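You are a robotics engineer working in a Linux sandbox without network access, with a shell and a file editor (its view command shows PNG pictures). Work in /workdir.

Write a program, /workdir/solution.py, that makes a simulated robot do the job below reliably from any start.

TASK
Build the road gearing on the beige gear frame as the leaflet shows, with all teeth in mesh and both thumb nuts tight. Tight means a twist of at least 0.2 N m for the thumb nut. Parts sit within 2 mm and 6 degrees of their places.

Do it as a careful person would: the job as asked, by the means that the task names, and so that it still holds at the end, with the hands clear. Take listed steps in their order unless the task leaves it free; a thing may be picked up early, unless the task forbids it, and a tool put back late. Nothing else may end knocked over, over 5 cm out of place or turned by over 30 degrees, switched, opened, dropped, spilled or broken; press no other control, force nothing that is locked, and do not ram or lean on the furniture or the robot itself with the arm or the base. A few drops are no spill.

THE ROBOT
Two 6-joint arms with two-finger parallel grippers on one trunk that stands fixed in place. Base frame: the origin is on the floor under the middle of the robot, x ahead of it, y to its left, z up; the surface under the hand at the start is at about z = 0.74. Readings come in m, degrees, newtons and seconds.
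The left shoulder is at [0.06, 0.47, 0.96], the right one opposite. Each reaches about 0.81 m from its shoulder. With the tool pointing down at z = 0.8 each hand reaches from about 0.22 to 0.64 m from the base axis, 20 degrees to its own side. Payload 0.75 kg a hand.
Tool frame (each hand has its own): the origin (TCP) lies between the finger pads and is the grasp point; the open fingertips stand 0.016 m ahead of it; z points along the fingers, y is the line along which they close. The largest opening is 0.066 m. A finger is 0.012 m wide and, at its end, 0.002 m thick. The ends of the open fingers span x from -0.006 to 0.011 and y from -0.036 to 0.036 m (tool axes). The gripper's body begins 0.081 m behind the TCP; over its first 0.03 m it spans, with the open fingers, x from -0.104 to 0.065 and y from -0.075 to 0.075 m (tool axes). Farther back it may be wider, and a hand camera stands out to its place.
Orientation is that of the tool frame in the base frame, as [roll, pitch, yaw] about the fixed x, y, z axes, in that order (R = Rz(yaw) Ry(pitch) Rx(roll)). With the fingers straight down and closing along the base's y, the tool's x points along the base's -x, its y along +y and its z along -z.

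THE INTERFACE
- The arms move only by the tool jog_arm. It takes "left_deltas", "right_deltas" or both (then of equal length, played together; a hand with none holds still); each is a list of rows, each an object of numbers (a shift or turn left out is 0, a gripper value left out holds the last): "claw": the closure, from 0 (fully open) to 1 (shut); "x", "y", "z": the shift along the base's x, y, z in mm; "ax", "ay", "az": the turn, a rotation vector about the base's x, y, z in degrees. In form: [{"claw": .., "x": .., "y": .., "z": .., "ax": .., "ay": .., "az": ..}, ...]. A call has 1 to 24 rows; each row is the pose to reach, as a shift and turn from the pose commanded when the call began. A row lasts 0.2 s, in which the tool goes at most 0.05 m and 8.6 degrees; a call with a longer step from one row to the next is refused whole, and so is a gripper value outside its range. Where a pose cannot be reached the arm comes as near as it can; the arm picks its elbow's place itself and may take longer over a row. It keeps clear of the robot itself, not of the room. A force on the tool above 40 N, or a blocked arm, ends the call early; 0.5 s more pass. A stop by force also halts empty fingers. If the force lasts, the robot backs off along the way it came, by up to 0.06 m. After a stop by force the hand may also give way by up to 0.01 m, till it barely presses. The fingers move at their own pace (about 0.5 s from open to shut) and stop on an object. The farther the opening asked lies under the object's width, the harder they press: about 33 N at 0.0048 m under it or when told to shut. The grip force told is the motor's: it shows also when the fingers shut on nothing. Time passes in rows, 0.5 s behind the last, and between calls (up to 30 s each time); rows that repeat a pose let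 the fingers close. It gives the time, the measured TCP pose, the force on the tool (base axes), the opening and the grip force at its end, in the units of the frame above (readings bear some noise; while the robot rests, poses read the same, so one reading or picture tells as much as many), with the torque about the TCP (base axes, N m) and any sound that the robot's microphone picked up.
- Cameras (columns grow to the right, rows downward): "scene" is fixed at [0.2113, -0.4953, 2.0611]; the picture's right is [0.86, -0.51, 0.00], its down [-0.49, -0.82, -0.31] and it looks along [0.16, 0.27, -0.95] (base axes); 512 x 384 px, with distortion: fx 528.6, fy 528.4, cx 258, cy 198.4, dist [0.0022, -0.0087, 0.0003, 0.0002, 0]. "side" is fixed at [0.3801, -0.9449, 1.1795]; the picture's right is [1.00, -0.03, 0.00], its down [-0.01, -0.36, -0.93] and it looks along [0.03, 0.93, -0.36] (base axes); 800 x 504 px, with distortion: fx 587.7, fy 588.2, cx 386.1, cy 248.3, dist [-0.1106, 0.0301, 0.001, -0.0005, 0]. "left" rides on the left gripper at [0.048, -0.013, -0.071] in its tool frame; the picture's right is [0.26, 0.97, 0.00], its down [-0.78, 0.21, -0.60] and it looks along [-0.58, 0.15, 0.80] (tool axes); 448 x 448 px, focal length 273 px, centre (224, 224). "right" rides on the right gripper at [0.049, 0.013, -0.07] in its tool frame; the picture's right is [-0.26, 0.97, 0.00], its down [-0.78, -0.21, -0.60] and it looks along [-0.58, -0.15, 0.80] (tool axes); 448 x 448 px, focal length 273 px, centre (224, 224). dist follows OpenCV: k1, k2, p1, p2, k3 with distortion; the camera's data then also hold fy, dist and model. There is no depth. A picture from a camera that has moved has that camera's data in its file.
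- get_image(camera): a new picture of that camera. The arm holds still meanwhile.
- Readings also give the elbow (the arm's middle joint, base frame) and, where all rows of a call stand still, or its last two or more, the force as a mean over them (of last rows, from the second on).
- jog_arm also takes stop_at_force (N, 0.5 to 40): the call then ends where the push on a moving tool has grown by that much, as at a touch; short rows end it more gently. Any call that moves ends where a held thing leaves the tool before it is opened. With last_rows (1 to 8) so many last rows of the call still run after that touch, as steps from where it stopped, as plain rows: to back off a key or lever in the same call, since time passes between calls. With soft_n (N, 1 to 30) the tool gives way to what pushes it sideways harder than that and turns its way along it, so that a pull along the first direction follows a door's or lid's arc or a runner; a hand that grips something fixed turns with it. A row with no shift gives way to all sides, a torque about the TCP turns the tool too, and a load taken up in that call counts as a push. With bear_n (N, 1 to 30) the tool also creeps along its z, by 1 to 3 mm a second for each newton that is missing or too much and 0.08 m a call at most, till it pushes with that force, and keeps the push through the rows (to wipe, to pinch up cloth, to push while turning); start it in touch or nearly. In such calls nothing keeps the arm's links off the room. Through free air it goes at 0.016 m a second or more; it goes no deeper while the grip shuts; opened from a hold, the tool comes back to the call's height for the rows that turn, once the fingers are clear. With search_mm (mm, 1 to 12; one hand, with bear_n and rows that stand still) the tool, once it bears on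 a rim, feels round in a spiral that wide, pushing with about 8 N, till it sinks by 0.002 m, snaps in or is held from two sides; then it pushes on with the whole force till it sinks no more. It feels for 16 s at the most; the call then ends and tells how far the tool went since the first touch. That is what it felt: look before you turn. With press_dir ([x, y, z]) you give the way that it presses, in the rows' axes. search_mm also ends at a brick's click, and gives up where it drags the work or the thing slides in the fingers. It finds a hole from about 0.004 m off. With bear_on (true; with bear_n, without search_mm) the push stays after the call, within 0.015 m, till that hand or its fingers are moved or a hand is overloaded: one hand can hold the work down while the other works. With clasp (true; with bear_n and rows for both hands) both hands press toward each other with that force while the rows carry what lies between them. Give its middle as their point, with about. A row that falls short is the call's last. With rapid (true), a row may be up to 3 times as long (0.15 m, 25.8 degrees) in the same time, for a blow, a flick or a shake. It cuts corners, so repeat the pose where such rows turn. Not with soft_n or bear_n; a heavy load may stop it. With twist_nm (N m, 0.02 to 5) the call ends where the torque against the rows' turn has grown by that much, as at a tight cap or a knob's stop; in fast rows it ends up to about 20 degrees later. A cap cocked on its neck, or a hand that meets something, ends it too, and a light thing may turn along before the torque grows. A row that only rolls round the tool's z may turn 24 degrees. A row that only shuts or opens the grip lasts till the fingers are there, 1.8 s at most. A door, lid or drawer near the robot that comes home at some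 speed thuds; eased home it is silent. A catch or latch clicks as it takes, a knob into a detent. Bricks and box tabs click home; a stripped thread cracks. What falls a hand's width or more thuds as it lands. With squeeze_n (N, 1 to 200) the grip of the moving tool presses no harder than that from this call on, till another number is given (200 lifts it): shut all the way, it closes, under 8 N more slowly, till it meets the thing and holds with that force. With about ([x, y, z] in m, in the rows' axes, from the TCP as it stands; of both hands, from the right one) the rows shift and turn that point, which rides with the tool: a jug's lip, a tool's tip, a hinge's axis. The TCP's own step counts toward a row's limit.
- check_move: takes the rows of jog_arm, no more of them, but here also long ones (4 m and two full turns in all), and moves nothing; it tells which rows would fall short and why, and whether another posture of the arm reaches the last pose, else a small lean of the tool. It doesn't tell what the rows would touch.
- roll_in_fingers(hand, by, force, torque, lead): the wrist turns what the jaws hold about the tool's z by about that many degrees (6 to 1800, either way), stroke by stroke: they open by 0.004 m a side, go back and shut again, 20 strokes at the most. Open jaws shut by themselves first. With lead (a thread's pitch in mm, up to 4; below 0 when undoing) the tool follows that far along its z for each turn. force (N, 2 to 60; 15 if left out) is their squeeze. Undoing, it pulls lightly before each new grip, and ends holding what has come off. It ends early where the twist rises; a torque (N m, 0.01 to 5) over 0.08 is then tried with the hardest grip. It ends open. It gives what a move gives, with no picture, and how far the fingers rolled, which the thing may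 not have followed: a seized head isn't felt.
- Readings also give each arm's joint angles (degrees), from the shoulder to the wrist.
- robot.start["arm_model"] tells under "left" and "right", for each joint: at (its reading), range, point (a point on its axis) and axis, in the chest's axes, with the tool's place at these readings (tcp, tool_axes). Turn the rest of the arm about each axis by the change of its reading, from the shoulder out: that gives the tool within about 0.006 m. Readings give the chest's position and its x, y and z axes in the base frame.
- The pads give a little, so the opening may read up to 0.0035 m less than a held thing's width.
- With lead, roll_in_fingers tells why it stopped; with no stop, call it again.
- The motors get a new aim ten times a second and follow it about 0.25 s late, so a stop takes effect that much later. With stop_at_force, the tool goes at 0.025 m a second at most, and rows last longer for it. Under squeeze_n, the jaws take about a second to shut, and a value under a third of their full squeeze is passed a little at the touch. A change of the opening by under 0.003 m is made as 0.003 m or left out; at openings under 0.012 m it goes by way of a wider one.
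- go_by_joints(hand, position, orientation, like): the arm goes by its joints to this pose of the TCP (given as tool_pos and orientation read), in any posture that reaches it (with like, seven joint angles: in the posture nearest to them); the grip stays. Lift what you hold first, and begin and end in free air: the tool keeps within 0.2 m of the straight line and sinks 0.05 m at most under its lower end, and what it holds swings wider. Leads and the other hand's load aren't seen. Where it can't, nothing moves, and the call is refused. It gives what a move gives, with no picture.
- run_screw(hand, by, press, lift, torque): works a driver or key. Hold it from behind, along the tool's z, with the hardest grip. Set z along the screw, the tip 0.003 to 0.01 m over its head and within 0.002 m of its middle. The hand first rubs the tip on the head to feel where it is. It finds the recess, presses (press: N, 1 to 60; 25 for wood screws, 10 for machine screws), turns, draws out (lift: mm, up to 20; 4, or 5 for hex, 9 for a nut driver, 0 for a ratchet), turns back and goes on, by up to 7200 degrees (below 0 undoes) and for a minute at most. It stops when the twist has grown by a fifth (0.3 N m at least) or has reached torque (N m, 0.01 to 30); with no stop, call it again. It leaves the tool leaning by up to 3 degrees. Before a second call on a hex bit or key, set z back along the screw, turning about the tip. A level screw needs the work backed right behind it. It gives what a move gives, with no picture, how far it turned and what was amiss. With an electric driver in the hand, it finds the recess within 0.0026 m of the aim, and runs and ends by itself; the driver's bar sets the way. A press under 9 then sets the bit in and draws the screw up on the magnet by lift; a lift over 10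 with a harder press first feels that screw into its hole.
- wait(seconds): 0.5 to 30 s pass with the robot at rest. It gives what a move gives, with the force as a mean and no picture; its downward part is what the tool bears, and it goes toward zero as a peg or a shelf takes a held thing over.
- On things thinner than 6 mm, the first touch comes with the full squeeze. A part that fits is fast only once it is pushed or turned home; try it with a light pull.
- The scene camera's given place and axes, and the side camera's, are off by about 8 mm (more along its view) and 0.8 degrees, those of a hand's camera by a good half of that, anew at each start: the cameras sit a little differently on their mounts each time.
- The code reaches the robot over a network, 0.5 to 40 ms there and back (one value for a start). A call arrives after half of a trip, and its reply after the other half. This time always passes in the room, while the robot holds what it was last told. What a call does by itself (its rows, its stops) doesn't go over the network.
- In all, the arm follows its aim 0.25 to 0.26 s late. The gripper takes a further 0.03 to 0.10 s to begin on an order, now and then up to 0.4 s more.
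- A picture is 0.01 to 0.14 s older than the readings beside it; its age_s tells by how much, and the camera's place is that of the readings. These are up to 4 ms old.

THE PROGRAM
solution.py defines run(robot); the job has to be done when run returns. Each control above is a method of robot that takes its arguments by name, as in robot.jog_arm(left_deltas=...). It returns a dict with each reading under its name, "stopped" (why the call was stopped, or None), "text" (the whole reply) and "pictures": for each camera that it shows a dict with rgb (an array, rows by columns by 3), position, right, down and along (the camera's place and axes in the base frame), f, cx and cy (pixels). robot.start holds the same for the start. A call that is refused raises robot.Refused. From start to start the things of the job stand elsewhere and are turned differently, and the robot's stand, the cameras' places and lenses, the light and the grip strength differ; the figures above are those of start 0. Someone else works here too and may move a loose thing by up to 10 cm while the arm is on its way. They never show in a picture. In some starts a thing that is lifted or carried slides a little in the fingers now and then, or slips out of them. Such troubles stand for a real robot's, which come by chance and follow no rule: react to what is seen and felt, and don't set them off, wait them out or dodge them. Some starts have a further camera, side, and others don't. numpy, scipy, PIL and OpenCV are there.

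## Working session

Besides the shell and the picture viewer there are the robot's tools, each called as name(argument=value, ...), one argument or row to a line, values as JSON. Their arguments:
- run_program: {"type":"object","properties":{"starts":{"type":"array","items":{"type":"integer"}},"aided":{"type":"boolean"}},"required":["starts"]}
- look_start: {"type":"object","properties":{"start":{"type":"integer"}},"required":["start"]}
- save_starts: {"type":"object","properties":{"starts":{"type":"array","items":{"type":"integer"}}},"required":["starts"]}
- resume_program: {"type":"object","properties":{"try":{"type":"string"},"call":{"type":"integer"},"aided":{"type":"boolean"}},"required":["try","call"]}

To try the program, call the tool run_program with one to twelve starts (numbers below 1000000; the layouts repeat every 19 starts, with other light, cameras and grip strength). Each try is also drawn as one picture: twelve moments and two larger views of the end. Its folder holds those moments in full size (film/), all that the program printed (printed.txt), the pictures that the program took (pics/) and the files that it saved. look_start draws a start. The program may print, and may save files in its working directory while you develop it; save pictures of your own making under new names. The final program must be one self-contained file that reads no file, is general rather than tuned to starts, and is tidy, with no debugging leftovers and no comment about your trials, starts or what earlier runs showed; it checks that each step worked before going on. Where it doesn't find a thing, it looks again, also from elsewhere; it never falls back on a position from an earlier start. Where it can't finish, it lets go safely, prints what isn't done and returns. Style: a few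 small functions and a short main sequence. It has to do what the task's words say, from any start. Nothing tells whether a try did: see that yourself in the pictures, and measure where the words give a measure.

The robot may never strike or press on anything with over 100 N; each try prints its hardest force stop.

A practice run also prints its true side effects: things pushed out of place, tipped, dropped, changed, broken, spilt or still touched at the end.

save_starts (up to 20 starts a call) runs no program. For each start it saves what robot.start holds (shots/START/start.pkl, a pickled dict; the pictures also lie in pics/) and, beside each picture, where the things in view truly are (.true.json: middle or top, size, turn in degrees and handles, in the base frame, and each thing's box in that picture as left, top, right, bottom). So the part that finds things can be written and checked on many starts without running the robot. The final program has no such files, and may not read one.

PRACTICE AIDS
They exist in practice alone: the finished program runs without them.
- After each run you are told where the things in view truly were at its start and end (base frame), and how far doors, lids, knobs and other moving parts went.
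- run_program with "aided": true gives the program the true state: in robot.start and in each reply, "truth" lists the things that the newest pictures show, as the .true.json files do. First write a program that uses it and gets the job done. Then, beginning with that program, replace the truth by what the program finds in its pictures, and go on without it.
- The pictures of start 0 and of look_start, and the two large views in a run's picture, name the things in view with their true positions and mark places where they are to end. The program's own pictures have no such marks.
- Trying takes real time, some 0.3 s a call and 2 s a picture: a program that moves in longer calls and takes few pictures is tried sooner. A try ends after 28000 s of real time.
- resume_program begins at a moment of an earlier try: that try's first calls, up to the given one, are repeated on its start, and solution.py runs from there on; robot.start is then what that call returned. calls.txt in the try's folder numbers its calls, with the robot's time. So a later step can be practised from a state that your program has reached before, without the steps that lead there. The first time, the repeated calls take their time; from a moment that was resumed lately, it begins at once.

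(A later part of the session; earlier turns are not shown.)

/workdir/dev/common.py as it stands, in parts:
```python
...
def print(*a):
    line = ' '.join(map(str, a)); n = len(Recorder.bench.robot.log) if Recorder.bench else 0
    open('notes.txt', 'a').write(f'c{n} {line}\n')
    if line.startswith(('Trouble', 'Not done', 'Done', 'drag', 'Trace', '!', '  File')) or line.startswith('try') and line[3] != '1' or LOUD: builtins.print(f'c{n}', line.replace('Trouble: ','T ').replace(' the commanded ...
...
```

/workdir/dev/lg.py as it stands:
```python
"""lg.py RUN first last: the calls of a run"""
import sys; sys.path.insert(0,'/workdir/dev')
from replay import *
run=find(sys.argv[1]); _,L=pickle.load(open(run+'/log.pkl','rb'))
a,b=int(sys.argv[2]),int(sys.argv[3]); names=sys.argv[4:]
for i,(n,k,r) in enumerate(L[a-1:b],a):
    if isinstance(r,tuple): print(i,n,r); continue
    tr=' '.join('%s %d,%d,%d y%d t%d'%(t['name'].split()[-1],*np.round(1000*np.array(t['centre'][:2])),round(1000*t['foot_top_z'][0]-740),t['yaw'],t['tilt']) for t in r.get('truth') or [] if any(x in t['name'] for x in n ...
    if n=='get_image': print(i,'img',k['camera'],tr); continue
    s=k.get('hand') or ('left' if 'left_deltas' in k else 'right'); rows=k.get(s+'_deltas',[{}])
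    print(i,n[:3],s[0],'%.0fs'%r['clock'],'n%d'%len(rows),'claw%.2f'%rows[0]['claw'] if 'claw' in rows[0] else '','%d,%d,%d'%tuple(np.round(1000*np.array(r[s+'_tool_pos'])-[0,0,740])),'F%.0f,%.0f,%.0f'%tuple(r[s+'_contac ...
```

```bash
cd /workdir && python dev/lg.py 043_start243 118 124 double | cut -c1-150; python dev/lg.py 043_start243 138 149 double | cut -c1-120;  python dev/lg.py 043_start243 160 168 double | cut -c1-120; echo; python dev/lg.py 043_start217 274 283 bridge | cut -c1-130; python dev/lg.py 043_start217 296 302 bridge | cut -c1-130; echo; python dev/lg.py 043_start213 1 25 pinion | awk 'NR%6==1' | cut -c1-120
```

```text
118 jog l 180s n1 claw1.00 343,198,45 F-2,2,2 M0.01 g18.5/25 gear 345,200,0 y28 t0 
119 img left gear 345,200,0 y28 t0
120 jog l 181s n5  341,200,86 F-0,0,-6 M-0.01 g18.5/25 gear 342,201,40 y28 t0 
121 img left gear 342,201,40 y28 t0
122 jog l 185s n18  414,88,109 F-0,0,-0 M0.04 g0.0/17 gear 394,116,0 y-1 t0 stopped in row 9 (left hand): the held thing left the tool; the comman
123 jog l 186s n2  415,87,111 F0,-0,-2 M-0.01 g0.0/18 gear 394,116,0 y-1 t0 
124 jog l 186s n1 claw0.83 415,87,112 F1,-0,-2 M-0.02 g10.9/0 gear 394,116,0 y-1 t0 
138 jog r 210s n6  417,-58,135 F-3,-5,-1 M0.04 g66.1/0 gear 394,116,0 y-1 t0 
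139 img right gear 394,116,0 y-1 t0
140 jog r 214s n14  469,-130,136 F-0,0,1 M-0.05 g66.1/0 gear 394,116,0 y-1 t0 
141 img right gear 394,116,0 y-1 t0
142 jog r 217s n11  434,-103,121 F-5,-4,-1 M-0.01 g66.1/0 gear 394,116,0 y-1 t0 
143 img right gear 394,116,0 y-1 t0
144 jog r 219s n7  363,67,117 F-4,-7,-1 M0.04 g66.1/0 gear 394,116,0 y-1 t0 
145 img right gear 394,116,0 y-1 t0
146 jog r 224s n5  397,105,108 F3,7,-2 M0.01 g66.1/0 gear 427,168,0 y-1 t0 
147 jog r 224s n1 claw0.45 396,105,107 F4,7,-1 M0.01 g36.1/0 gear 427,168,0 y-1 t0 
148 img right gear 427,168,0 y-1 t0
149 jog r 226s n2  396,105,107 F-0,-1,-0 M-0.01 g36.1/0 gear 427,168,0 y-1 t0 
160 img left gear 427,168,0 y-1 t0
161 jog l 254s n5  425,168,76 F-0,-0,2 M0.03 g36.1/0 gear 427,168,0 y-1 t0 
162 img left gear 427,168,0 y-1 t0
163 jog l 256s n5  425,168,45 F-2,2,2 M0.05 g36.1/0 gear 427,168,0 y-1 t0 
164 img left gear 427,168,0 y-1 t0
165 jog l 257s n1 claw1.00 425,168,45 F-2,2,2 M-0.04 g18.5/25 gear 427,168,0 y-1 t0 
166 img left gear 427,168,0 y-1 t0
167 jog l 259s n5  424,168,88 F0,-0,-2 M0.02 g7.8/0 gear 425,169,7 y-5 t3 
168 img left gear 425,169,7 y-5 t3

274 img right bar 291,-85,18 y-90 t0
275 jog r 394s n5  291,-86,59 F-1,0,2 M0.02 g40.2/0 bar 291,-85,18 y-90 t0 
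276 img right bar 291,-85,18 y-90 t0
277 jog r 396s n5  291,-86,30 F-1,-1,2 M-0.05 g40.2/0 bar 291,-85,18 y-90 t0 
278 img right bar 291,-85,18 y-90 t0
279 jog r 397s n1 claw1.00 292,-86,30 F-0,-2,5 M0.01 g21.5/33 bar 292,-85,18 y-90 t0 
280 img right bar 292,-85,18 y-90 t0
281 jog r 399s n5  291,-84,75 F-0,-0,-2 M0.00 g7.8/0 bar 291,-86,17 y-91 t3 
282 img right bar 291,-86,19 y-91 t0
283 jog r 399s n2  291,-84,75 F1,0,-3 M-0.02 g0.0/25 bar 291,-86,18 y-91 t0 stopped in row 1 (right hand): the held thing left the
296 jog r 430s n5  290,-86,28 F-0,1,2 M-0.01 g40.0/0 bar 291,-86,18 y-91 t0 
297 img right bar 291,-86,18 y-91 t0
298 jog r 431s n1 claw1.00 291,-86,28 F-0,-2,4 M0.04 g21.5/33 bar 291,-86,18 y-91 t0 
299 img right bar 291,-86,18 y-91 t0
300 jog r 433s n5  289,-84,73 F-1,-0,-2 M0.01 g7.7/0 bar 292,-87,19 y-89 t14 
301 img right bar 291,-87,19 y-89 t6
302 jog r 433s n2  289,-84,74 F0,0,-2 M0.00 g0.0/26 bar 291,-87,18 y-83 t0 stopped in row 1 (right hand): the held thing left the 

1 jog l 4s n17  272,620,299 F2,2,1 M0.04 g65.9/0 pinion 425,-17,0 y91 t0 
7 jog l 27s n24  462,107,223 F-4,4,-0 M-0.05 g65.9/0 pinion 425,-17,0 y91 t0 
13 jog l 31s n1 claw0.00 432,46,211 F-4,4,-1 M0.01 g65.9/0 pinion 425,-17,0 y91 t0 
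19 img left pinion 425,-17,0 y91 t0
25 img left pinion 403,77,0 y89 t0
```

run_program(
  starts=[110,111,112,113,114,115,116,117,118,127,128,124],
)

```text
start 110: the program ran to its end; ended at 1649 s after 850 calls; force stops 0; side effects: none; picture: runs/044_start110/film.png
truly, at the start (base frame, m): crank pinion middle [0.427, 0.035, 0.759], turned 111.0 degrees; idler gear middle [0.526, 0.193, 0.759], turned 32.0 degrees; double gear middle [0.344, 0.2, 0.759], turned 27.0 degrees; shaft spacer middle [0.384, -0.03, 0.747], turned -81.0 degrees; final wheel middle [0.382, -0.267, 0.752], turned -165.0 degrees; bridge bar middle [0.292, -0.001, 0.762], turned -101.0 degrees; thumb nut middle [0.565, -0.277, 0.747], turned 118.0 degrees; thumb nut middle [0.423, -0.088, 0.747], turned -161.0 degrees; bar rest middle [0.292, -0.001, 0.749], turned -101.0 degrees
truly, at the end (base frame, m): crank pinion middle [0.506, 0.042, 0.787], turned 130.0 degrees; idler gear middle [0.506, 0.0, 0.787], turned 15.0 degrees; double gear middle [0.506, -0.061, 0.787], turned -66.0 degrees; shaft spacer middle [0.506, -0.118, 0.775], turned -67.0 degrees; final wheel middle [0.506, -0.118, 0.794], turned -147.0 degrees; bridge bar middle [0.506, -0.037, 0.811], turned -90.0 degrees; thumb nut middle [0.506, 0.043, 0.821], turned 162.0 degrees; thumb nut middle [0.506, -0.119, 0.821], turned -159.0 degrees; valve spindle middle [0.527, 0.528, 0.765], turned -90.0 degrees; spindle rest middle [0.526, 0.525, 0.753], turned -90.0 degrees
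Trouble: the crank pinion is not where the scene camera showed it
Done: the gearing is built and both thumb nuts are tight.

start 111: the program ran to its end; ended at 1648 s after 844 calls; force stops 0; side effects: none; picture: runs/044_start111/film.png
truly, at the start (base frame, m): crank pinion middle [0.409, -0.008, 0.759], turned 12.0 degrees; idler gear middle [0.443, -0.108, 0.759], turned 5.0 degrees; double gear middle [0.345, 0.119, 0.759], turned 121.0 degrees; shaft spacer middle [0.377, -0.312, 0.747], turned 42.0 degrees; final wheel middle [0.36, -0.407, 0.752], turned -167.0 degrees; bridge bar middle [0.304, -0.192, 0.762], turned -90.0 degrees; thumb nut middle [0.485, 0.044, 0.747], turned 86.0 degrees; thumb nut middle [0.424, -0.18, 0.747], turned 174.0 degrees; bar rest middle [0.304, -0.192, 0.749], turned -90.0 degrees; valve spindle middle [0.577, 0.378, 0.765], turned -90.0 degrees
truly, at the end (base frame, m): crank pinion middle [0.556, -0.107, 0.787], turned 11.0 degrees; idler gear middle [0.556, -0.15, 0.787], turned -7.0 degrees; double gear middle [0.556, -0.21, 0.787], turned 100.0 degrees; shaft spacer middle [0.556, -0.268, 0.775], turned 102.0 degrees; final wheel middle [0.556, -0.269, 0.794], turned -129.0 degrees; bridge bar middle [0.556, -0.188, 0.811], turned -90.0 degrees; thumb nut middle [0.556, -0.269, 0.821], turned 57.0 degrees; thumb nut middle [0.556, -0.107, 0.821], turned 172.0 degrees
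Trouble: the shaft spacer does not sit on its seat
Done: the gearing is built and both thumb nuts are tight.

start 112: the program ran to its end; ended at 1552 s after 827 calls; force stops 0; side effects: none; picture: runs/044_start112/film.png
truly, at the start (base frame, m): crank pinion middle [0.47, 0.102, 0.759], turned 105.0 degrees; idler gear middle [0.476, 0.183, 0.759], turned 78.0 degrees; double gear middle [0.366, 0.246, 0.759], turned -40.0 degrees; shaft spacer middle [0.426, -0.072, 0.747], turned -166.0 degrees; final wheel middle [0.389, -0.216, 0.752], turned -109.0 degrees; bridge bar middle [0.306, 0.054, 0.762], turned -89.0 degrees; thumb nut middle [0.614, 0.218, 0.747], turned 85.0 degrees; thumb nut middle [0.491, -0.167, 0.747], turned 140.0 degrees; bar rest middle [0.306, 0.054, 0.749], turned -89.0 degrees
truly, at the end (base frame, m): crank pinion middle [0.556, 0.093, 0.787], turned 97.0 degrees; idler gear middle [0.556, 0.05, 0.787], turned -13.0 degrees; double gear middle [0.556, -0.011, 0.787], turned -139.0 degrees; shaft spacer middle [0.556, -0.068, 0.775], turned -114.0 degrees; final wheel middle [0.556, -0.068, 0.794], turned -56.0 degrees; bridge bar middle [0.556, 0.012, 0.811], turned -90.0 degrees; thumb nut middle [0.556, 0.093, 0.821], turned 51.0 degrees; thumb nut middle [0.556, -0.069, 0.821], turned 97.0 degrees; valve spindle middle [0.577, 0.578, 0.765], turned -90.0 degrees; spindle rest middle [0.576, 0.575, 0.753], turned -90.0 degrees
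Done: the gearing is built and both thumb nuts are tight.

start 113: the program ran to its end; ended at 1574 s after 841 calls; force stops 0; side effects: none; picture: runs/044_start113/film.png
truly, at the start (base frame, m): crank pinion middle [0.551, 0.215, 0.759], turned -9.0 degrees; idler gear middle [0.509, 0.312, 0.759], turned -4.0 degrees; double gear middle [0.377, 0.242, 0.759], turned 80.0 degrees; shaft spacer middle [0.644, -0.184, 0.747], turned -21.0 degrees; final wheel middle [0.337, -0.229, 0.752], turned 128.0 degrees; bridge bar middle [0.327, 0.055, 0.762], turned -83.0 degrees; thumb nut middle [0.41, -0.025, 0.747], turned -24.0 degrees; thumb nut middle [0.455, 0.093, 0.747], turned 167.0 degrees; bar rest middle [0.327, 0.055, 0.749], turned -83.0 degrees
truly, at the end (base frame, m): crank pinion middle [0.556, 0.092, 0.787], turned -23.0 degrees; idler gear middle [0.556, 0.05, 0.787], turned -129.0 degrees; double gear middle [0.556, -0.011, 0.787], turned -17.0 degrees; shaft spacer middle [0.556, -0.068, 0.775], turned 15.0 degrees; final wheel middle [0.556, -0.068, 0.794], turned -163.0 degrees; bridge bar middle [0.556, 0.012, 0.811], turned -90.0 degrees; thumb nut middle [0.556, -0.069, 0.821], turned -57.0 degrees; thumb nut middle [0.556, 0.093, 0.821], turned 159.0 degrees; valve spindle middle [0.577, 0.578, 0.765], turned -90.0 degrees; spindle rest middle [0.576, 0.575, 0.753], turned -90.0 degrees
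Done: the gearing is built and both thumb nuts are tight.

start 114: the program ran to its end; ended at 2032 s after 1066 calls; force stops 0; side effects: none; picture: runs/044_start114/film.png
truly, at the start (base frame, m): crank pinion middle [0.449, -0.031, 0.759], turned -155.0 degrees; idler gear middle [0.514, 0.079, 0.759], turned -172.0 degrees; double gear middle [0.394, 0.151, 0.759], turned 166.0 degrees; shaft spacer middle [0.5, -0.332, 0.747], turned 101.0 degrees; final wheel middle [0.4, -0.364, 0.752], turned -38.0 degrees; bridge bar middle [0.364, -0.158, 0.762], turned -82.0 degrees; thumb nut middle [0.644, -0.405, 0.747], turned -86.0 degrees; thumb nut middle [0.455, -0.244, 0.747], turned 88.0 degrees; bar rest middle [0.364, -0.158, 0.749], turned -82.0 degrees
truly, at the end (base frame, m): crank pinion middle [0.606, -0.057, 0.787], turned 147.0 degrees; idler gear middle [0.606, -0.1, 0.787], turned 132.0 degrees; double gear middle [0.606, -0.161, 0.787], turned -24.0 degrees; shaft spacer middle [0.606, -0.219, 0.775], turned 124.0 degrees; final wheel middle [0.606, -0.219, 0.794], turned -67.0 degrees; bridge bar middle [0.606, -0.138, 0.811], turned -90.0 degrees; thumb nut middle [0.606, -0.057, 0.821], turned -103.0 degrees; thumb nut middle [0.606, -0.219, 0.821], turned 58.0 degrees
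Trouble: the right arm was stopped: stopped in row 18 (right hand): the held thing left the tool; the commanded pose is now the measured one
Trouble: the fingers did not get hold of the double gear
Trouble: the left arm cannot reach where it has to
Trouble: the left arm cannot reach where it has to
Done: the gearing is built and both thumb nuts are tight.

start 115: the program ran to its end; ended at 1594 s after 837 calls; force stops 0; side effects: none; picture: runs/044_start115/film.png
truly, at the start (base frame, m): crank pinion middle [0.418, 0.134, 0.759], turned 119.0 degrees; idler gear middle [0.578, 0.19, 0.759], turned -97.0 degrees; double gear middle [0.475, 0.236, 0.759], turned -180.0 degrees; shaft spacer middle [0.369, -0.035, 0.747], turned 96.0 degrees; final wheel middle [0.348, -0.197, 0.752], turned -97.0 degrees; bridge bar middle [0.306, 0.065, 0.762], turned -90.0 degrees; thumb nut middle [0.368, 0.255, 0.747], turned 138.0 degrees; thumb nut middle [0.543, -0.22, 0.747], turned 95.0 degrees; bar rest middle [0.306, 0.065, 0.749], turned -90.0 degrees
truly, at the end (base frame, m): crank pinion middle [0.556, 0.092, 0.787], turned 151.0 degrees; idler gear middle [0.556, 0.049, 0.787], turned -51.0 degrees; double gear middle [0.556, -0.011, 0.787], turned -126.0 degrees; shaft spacer middle [0.556, -0.068, 0.775], turned 81.0 degrees; final wheel middle [0.556, -0.068, 0.794], turned -156.0 degrees; bridge bar middle [0.556, 0.011, 0.811], turned -90.0 degrees; thumb nut middle [0.556, 0.093, 0.821], turned 31.0 degrees; thumb nut middle [0.556, -0.069, 0.821], turned 67.0 degrees; valve spindle middle [0.577, 0.578, 0.765], turned -90.0 degrees; spindle rest middle [0.576, 0.575, 0.753], turned -90.0 degrees
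Done: the gearing is built and both thumb nuts are tight.

start 116: the program ran to its end; ended at 1667 s after 874 calls; force stops 0; side effects: none; picture: runs/044_start116/film.png
truly, at the start (base frame, m): crank pinion middle [0.431, 0.231, 0.759], turned -162.0 degrees; idler gear middle [0.548, 0.197, 0.759], turned -38.0 degrees; double gear middle [0.358, 0.127, 0.759], turned 122.0 degrees; shaft spacer middle [0.443, -0.12, 0.747], turned -116.0 degrees; final wheel middle [0.345, -0.258, 0.752], turned -65.0 degrees; bridge bar middle [0.32, -0.032, 0.762], turned -108.0 degrees; thumb nut middle [0.444, -0.268, 0.747], turned -111.0 degrees; thumb nut middle [0.463, 0.068, 0.747], turned 135.0 degrees; bar rest middle [0.32, -0.032, 0.749], turned -108.0 degrees
truly, at the end (base frame, m): crank pinion middle [0.556, 0.043, 0.787], turned 132.0 degrees; idler gear middle [0.556, 0.0, 0.787], turned -130.0 degrees; double gear middle [0.556, -0.061, 0.787], turned 86.0 degrees; shaft spacer middle [0.556, -0.118, 0.775], turned -79.0 degrees; final wheel middle [0.556, -0.119, 0.794], turned -30.0 degrees; bridge bar middle [0.556, -0.037, 0.811], turned -90.0 degrees; thumb nut middle [0.556, -0.119, 0.821], turned -127.0 degrees; thumb nut middle [0.556, 0.043, 0.821], turned 58.0 degrees; valve spindle middle [0.577, 0.528, 0.765], turned -90.0 degrees; spindle rest middle [0.576, 0.525, 0.753], turned -90.0 degrees
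Done: the gearing is built and both thumb nuts are tight.

start 117: the program ran to its end; ended at 1653 s after 872 calls; force stops 0; side effects: none; picture: runs/044_start117/film.png
truly, at the start (base frame, m): crank pinion middle [0.362, 0.307, 0.759], turned 3.0 degrees; idler gear middle [0.526, 0.163, 0.759], turned -2.0 degrees; double gear middle [0.466, 0.302, 0.759], turned 166.0 degrees; shaft spacer middle [0.414, -0.228, 0.747], turned -133.0 degrees; final wheel middle [0.514, -0.26, 0.752], turned 3.0 degrees; bridge bar middle [0.284, -0.154, 0.762], turned -97.0 degrees; thumb nut middle [0.399, 0.198, 0.747], turned -100.0 degrees; thumb nut middle [0.367, 0.108, 0.747], turned -54.0 degrees; bar rest middle [0.284, -0.154, 0.749], turned -97.0 degrees; valve spindle middle [0.527, 0.528, 0.765], turned -90.0 degrees; spindle rest middle [0.526, 0.525, 0.753], turned -90.0 degrees; cylinder oiler middle [0.646, 0.51, 0.759], turned -90.0 degrees; leaflet middle [0.734, -0.06, 0.873], turned -88.0 degrees
truly, at the end (base frame, m): crank pinion middle [0.506, 0.042, 0.787], turned -72.0 degrees; idler gear middle [0.506, -0.001, 0.787], turned -77.0 degrees; double gear middle [0.506, -0.061, 0.787], turned 89.0 degrees; shaft spacer middle [0.506, -0.118, 0.775], turned -73.0 degrees; final wheel middle [0.506, -0.119, 0.794], turned -1.0 degrees; bridge bar middle [0.506, -0.039, 0.811], turned -90.0 degrees; thumb nut middle [0.506, -0.119, 0.821], turned -169.0 degrees; thumb nut middle [0.506, 0.043, 0.821], turned -96.0 degrees; valve spindle middle [0.527, 0.528, 0.765], turned -90.0 degrees; spindle rest middle [0.526, 0.525, 0.753], turned -90.0 degrees
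Trouble: the double gear is no longer where it was
Done: the gearing is built and both thumb nuts are tight.

start 118: the program ran to its end; ended at 1565 s after 824 calls; force stops 0; side effects: none; picture: runs/044_start118/film.png
truly, at the start (base frame, m): crank pinion middle [0.425, -0.017, 0.759], turned 91.0 degrees; idler gear middle [0.347, 0.101, 0.759], turned 176.0 degrees; double gear middle [0.365, 0.298, 0.759], turned -175.0 degrees; shaft spacer middle [0.372, -0.178, 0.747], turned 156.0 degrees; final wheel middle [0.289, -0.264, 0.752], turned 80.0 degrees; bridge bar middle [0.292, -0.088, 0.762], turned -90.0 degrees; thumb nut middle [0.543, 0.24, 0.747], turned -71.0 degrees; thumb nut middle [0.401, -0.243, 0.747], turned 180.0 degrees; bar rest middle [0.292, -0.088, 0.749], turned -90.0 degrees; leaflet middle [0.73, 0.068, 0.873], turned -93.0 degrees
truly, at the end (base frame, m): crank pinion middle [0.506, 0.043, 0.787], turned 82.0 degrees; idler gear middle [0.506, 0.0, 0.787], turned 160.0 degrees; double gear middle [0.506, -0.061, 0.787], turned -106.0 degrees; shaft spacer middle [0.506, -0.118, 0.775], turned -160.0 degrees; final wheel middle [0.506, -0.118, 0.794], turned 91.0 degrees; bridge bar middle [0.506, -0.037, 0.811], turned -90.0 degrees; thumb nut middle [0.506, 0.043, 0.821], turned -118.0 degrees; thumb nut middle [0.506, -0.119, 0.821], turned 154.0 degrees; valve spindle middle [0.527, 0.528, 0.765], turned -90.0 degrees; spindle rest middle [0.526, 0.525, 0.753], turned -90.0 degrees
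Done: the gearing is built and both thumb nuts are tight.

start 127: the program ran to its end; ended at 1660 s after 883 calls; force stops 0; side effects: none; picture: runs/044_start127/film.png
truly, at the start (base frame, m): crank pinion middle [0.445, 0.021, 0.759], turned -174.0 degrees; idler gear middle [0.466, 0.293, 0.759], turned 154.0 degrees; double gear middle [0.34, 0.233, 0.759], turned -139.0 degrees; shaft spacer middle [0.449, 0.136, 0.747], turned 100.0 degrees; final wheel middle [0.457, -0.203, 0.752], turned 120.0 degrees; bridge bar middle [0.337, -0.046, 0.762], turned -102.0 degrees; thumb nut middle [0.609, 0.182, 0.747], turned 14.0 degrees; thumb nut middle [0.518, 0.2, 0.747], turned -155.0 degrees; bar rest middle [0.337, -0.046, 0.749], turned -102.0 degrees
truly, at the end (base frame, m): crank pinion middle [0.556, 0.093, 0.787], turned -153.0 degrees; idler gear middle [0.556, 0.05, 0.787], turned 161.0 degrees; double gear middle [0.556, -0.011, 0.787], turned -56.0 degrees; shaft spacer middle [0.556, -0.068, 0.775], turned 109.0 degrees; final wheel middle [0.556, -0.068, 0.794], turned 158.0 degrees; bridge bar middle [0.556, 0.012, 0.811], turned -90.0 degrees; thumb nut middle [0.556, -0.068, 0.821], turned -81.0 degrees; thumb nut middle [0.556, 0.093, 0.821], turned -177.0 degrees; valve spindle middle [0.577, 0.578, 0.765], turned -90.0 degrees; spindle rest middle [0.576, 0.575, 0.753], turned -90.0 degrees
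Done: the gearing is built and both thumb nuts are tight.

start 128: the program ran to its end; ended at 1637 s after 850 calls; force stops 0; side effects: none; picture: runs/044_start128/film.png
truly, at the start (base frame, m): crank pinion middle [0.569, 0.16, 0.761], turned 14.0 degrees; idler gear middle [0.479, 0.011, 0.759], turned 171.0 degrees; double gear middle [0.426, 0.29, 0.759], turned 133.0 degrees; shaft spacer middle [0.381, -0.271, 0.747], turned -112.0 degrees; final wheel middle [0.433, -0.113, 0.752], turned 10.0 degrees; bridge bar middle [0.32, -0.113, 0.762], turned -107.0 degrees; thumb nut middle [0.318, 0.144, 0.747], turned -15.0 degrees; thumb nut middle [0.456, -0.197, 0.747], turned 165.0 degrees; bar rest middle [0.32, -0.113, 0.749], turned -107.0 degrees; valve spindle middle [0.577, 0.578, 0.765], turned -90.0 degrees; spindle rest middle [0.576, 0.575, 0.753], turned -90.0 degrees
truly, at the end (base frame, m): crank pinion middle [0.556, 0.092, 0.787], turned 3.0 degrees; idler gear middle [0.556, 0.05, 0.787], turned -163.0 degrees; double gear middle [0.556, -0.011, 0.787], turned 34.0 degrees; shaft spacer middle [0.556, -0.068, 0.775], turned -21.0 degrees; final wheel middle [0.556, -0.068, 0.794], turned 30.0 degrees; bridge bar middle [0.556, 0.011, 0.811], turned -90.0 degrees; thumb nut middle [0.556, 0.093, 0.821], turned -56.0 degrees; thumb nut middle [0.556, -0.069, 0.821], turned 164.0 degrees; valve spindle middle [0.577, 0.578, 0.765], turned -90.0 degrees; spindle rest middle [0.576, 0.575, 0.753], turned -90.0 degrees
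Done: the gearing is built and both thumb nuts are tight.

start 124: the program ran to its end; ended at 1589 s after 829 calls; force stops 0; side effects: none; picture: runs/044_start124/film.png
truly, at the start (base frame, m): crank pinion middle [0.652, 0.24, 0.759], turned -77.0 degrees; idler gear middle [0.508, 0.324, 0.759], turned 176.0 degrees; double gear middle [0.402, 0.21, 0.759], turned 90.0 degrees; shaft spacer middle [0.467, 0.015, 0.747], turned -80.0 degrees; final wheel middle [0.4, -0.234, 0.752], turned -176.0 degrees; bridge bar middle [0.301, -0.077, 0.762], turned -94.0 degrees; thumb nut middle [0.384, 0.035, 0.747], turned 27.0 degrees; thumb nut middle [0.416, -0.062, 0.747], turned 65.0 degrees; bar rest middle [0.301, -0.077, 0.749], turned -94.0 degrees
truly, at the end (base frame, m): crank pinion middle [0.556, 0.092, 0.787], turned -79.0 degrees; idler gear middle [0.556, 0.05, 0.787], turned -108.0 degrees; double gear middle [0.556, -0.011, 0.787], turned 162.0 degrees; shaft spacer middle [0.556, -0.068, 0.775], turned -57.0 degrees; final wheel middle [0.556, -0.068, 0.794], turned 143.0 degrees; bridge bar middle [0.556, 0.011, 0.811], turned -90.0 degrees; thumb nut middle [0.556, 0.093, 0.821], turned 23.0 degrees; thumb nut middle [0.556, -0.069, 0.821], turned 32.0 degrees; valve spindle middle [0.577, 0.578, 0.765], turned -90.0 degrees; spindle rest middle [0.576, 0.575, 0.753], turned -90.0 degrees
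Done: the gearing is built and both thumb nuts are tight.
```

```bash
cd /workdir && cp solution.py solution_044.py && cmp solution.py runs/044_start114/solution.py && ls runs/044_start114/film && python - <<'E'
import numpy as np
# true end turns (pinion, idler, double, wheel) as reported
Y={110:(130,15,-66,-147),111:(11,-7,100,-129),112:(97,-13,-139,-56),113:(-23,-129,-17,-163),114:(147,132,-24,-67),115:(151,-51,-126,-156),116:(132,-130,86,-30),117:(-72,-77,89,-1),118:(82,160,-106,91),127:(-153,161,-56,158),128:(3,-163,34,30),124:(-79,-108,162,143)}
# in mesh, N1*a + N2*b is the same constant (mod 360) in every try; 180 off would be tooth on tooth
for name,i,j,n,m in (('pinion-idler',0,1,14,20),('idler-double',1,2,20,28),('double-wheel',2,3,12,34)):
    p=np.radians([n*y[i]+m*y[j] for y in Y.values()]); c=np.angle(np.exp(1j*p).mean())
    print(name,'common phase %.0f'%np.degrees(c),'offsets (% of a tooth pitch)',np.round(((p-c+np.pi)%(2*np.pi)-np.pi)/2/np.pi*100).astype(int))
E
```

```text
00_0s.png
01_44s.png
02_130s.png
03_195s.png
04_381s.png
05_578s.png
06_723s.png
07_838s.png
08_1147s.png
09_1415s.png
10_1848s.png
11_2032s.png
pinion-idler common phase -3 offsets (% of a tooth pitch) [-10   5   6  -5   6   5  -8  -7   9   0   7  -6]
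idler-double common phase -167 offsets (% of a tooth pitch) [ 16 -15  -7  -3  -7 -17  -7  11  11   5   5   6]
double-wheel common phase 1 offsets (% of a tooth pitch) [ -9  15   8   4 -13   6   3 -13   6   5  -4 -10]
```

View /workdir/runs/044_start114/film.png

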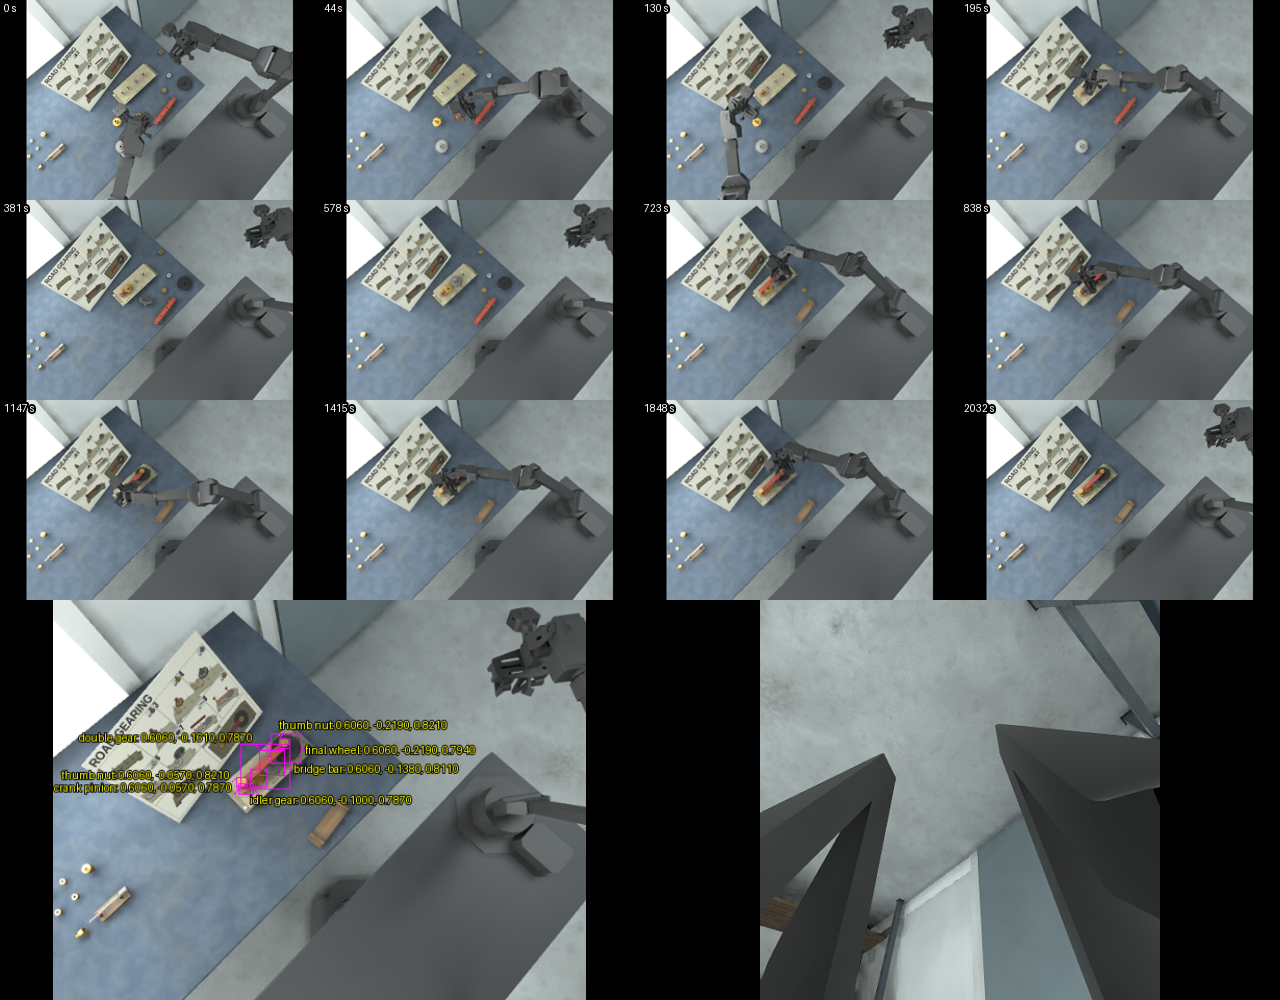

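```bash
cd /workdir && cmp solution.py solution_044.py && echo identical && python3 -m py_compile solution.py && echo compiles && wc -l solution.py && grep -nE "open\(|pickle|np\.load|imread|imwrite|truth|\.save\(" solution.py; ls -d runs/044_* && for d in runs/044_*; do echo "== $d"; tail -n 3 $d/printed.txt; done
```

```text
identical
compiles
1636 solution.py
515:    def open(self, gap=OPEN_GAP, **options):
1002:        arm.open(gap)
1243:    arm.open(0)
1259:    arm.open(GRIPS[thing.name][0] + TAKING)
1315:    arm.open(GRIPS[thing.name][0] + LEAVING)
1342:    arm.open(0)
1346:    arm.open()
1484:    arm.open(0)
1490:    arm.open(GRIPS[nut.name][0] + LEAVING)
1503:    arm.open(GRIPS[nut.name][0] + LEAVING)
1606:        arm.open(arm.gap + LEAVING)
runs/044_start110
runs/044_start111
runs/044_start112
runs/044_start113
runs/044_start114
runs/044_start115
runs/044_start116
runs/044_start117
runs/044_start118
runs/044_start124
runs/044_start127
runs/044_start128
== runs/044_start110
Trouble: the crank pinion is not where the scene camera showed it
Done: the gearing is built and both thumb nuts are tight.
== runs/044_start111
Trouble: the shaft spacer does not sit on its seat
Done: the gearing is built and both thumb nuts are tight.
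== runs/044_start112
Done: the gearing is built and both thumb nuts are tight.
== runs/044_start113
Done: the gearing is built and both thumb nuts are tight.
== runs/044_start114
Trouble: the left arm cannot reach where it has to
Trouble: the left arm cannot reach where it has to
Done: the gearing is built and both thumb nuts are tight.
== runs/044_start115
Done: the gearing is built and both thumb nuts are tight.
== runs/044_start116
Done: the gearing is built and both thumb nuts are tight.
== runs/044_start117
Trouble: the double gear is no longer where it was
Done: the gearing is built and both thumb nuts are tight.
== runs/044_start118
Done: the gearing is built and both thumb nuts are tight.
== runs/044_start124
Done: the gearing is built and both thumb nuts are tight.
== runs/044_start127
Done: the gearing is built and both thumb nuts are tight.
== runs/044_start128
Done: the gearing is built and both thumb nuts are tight.
```

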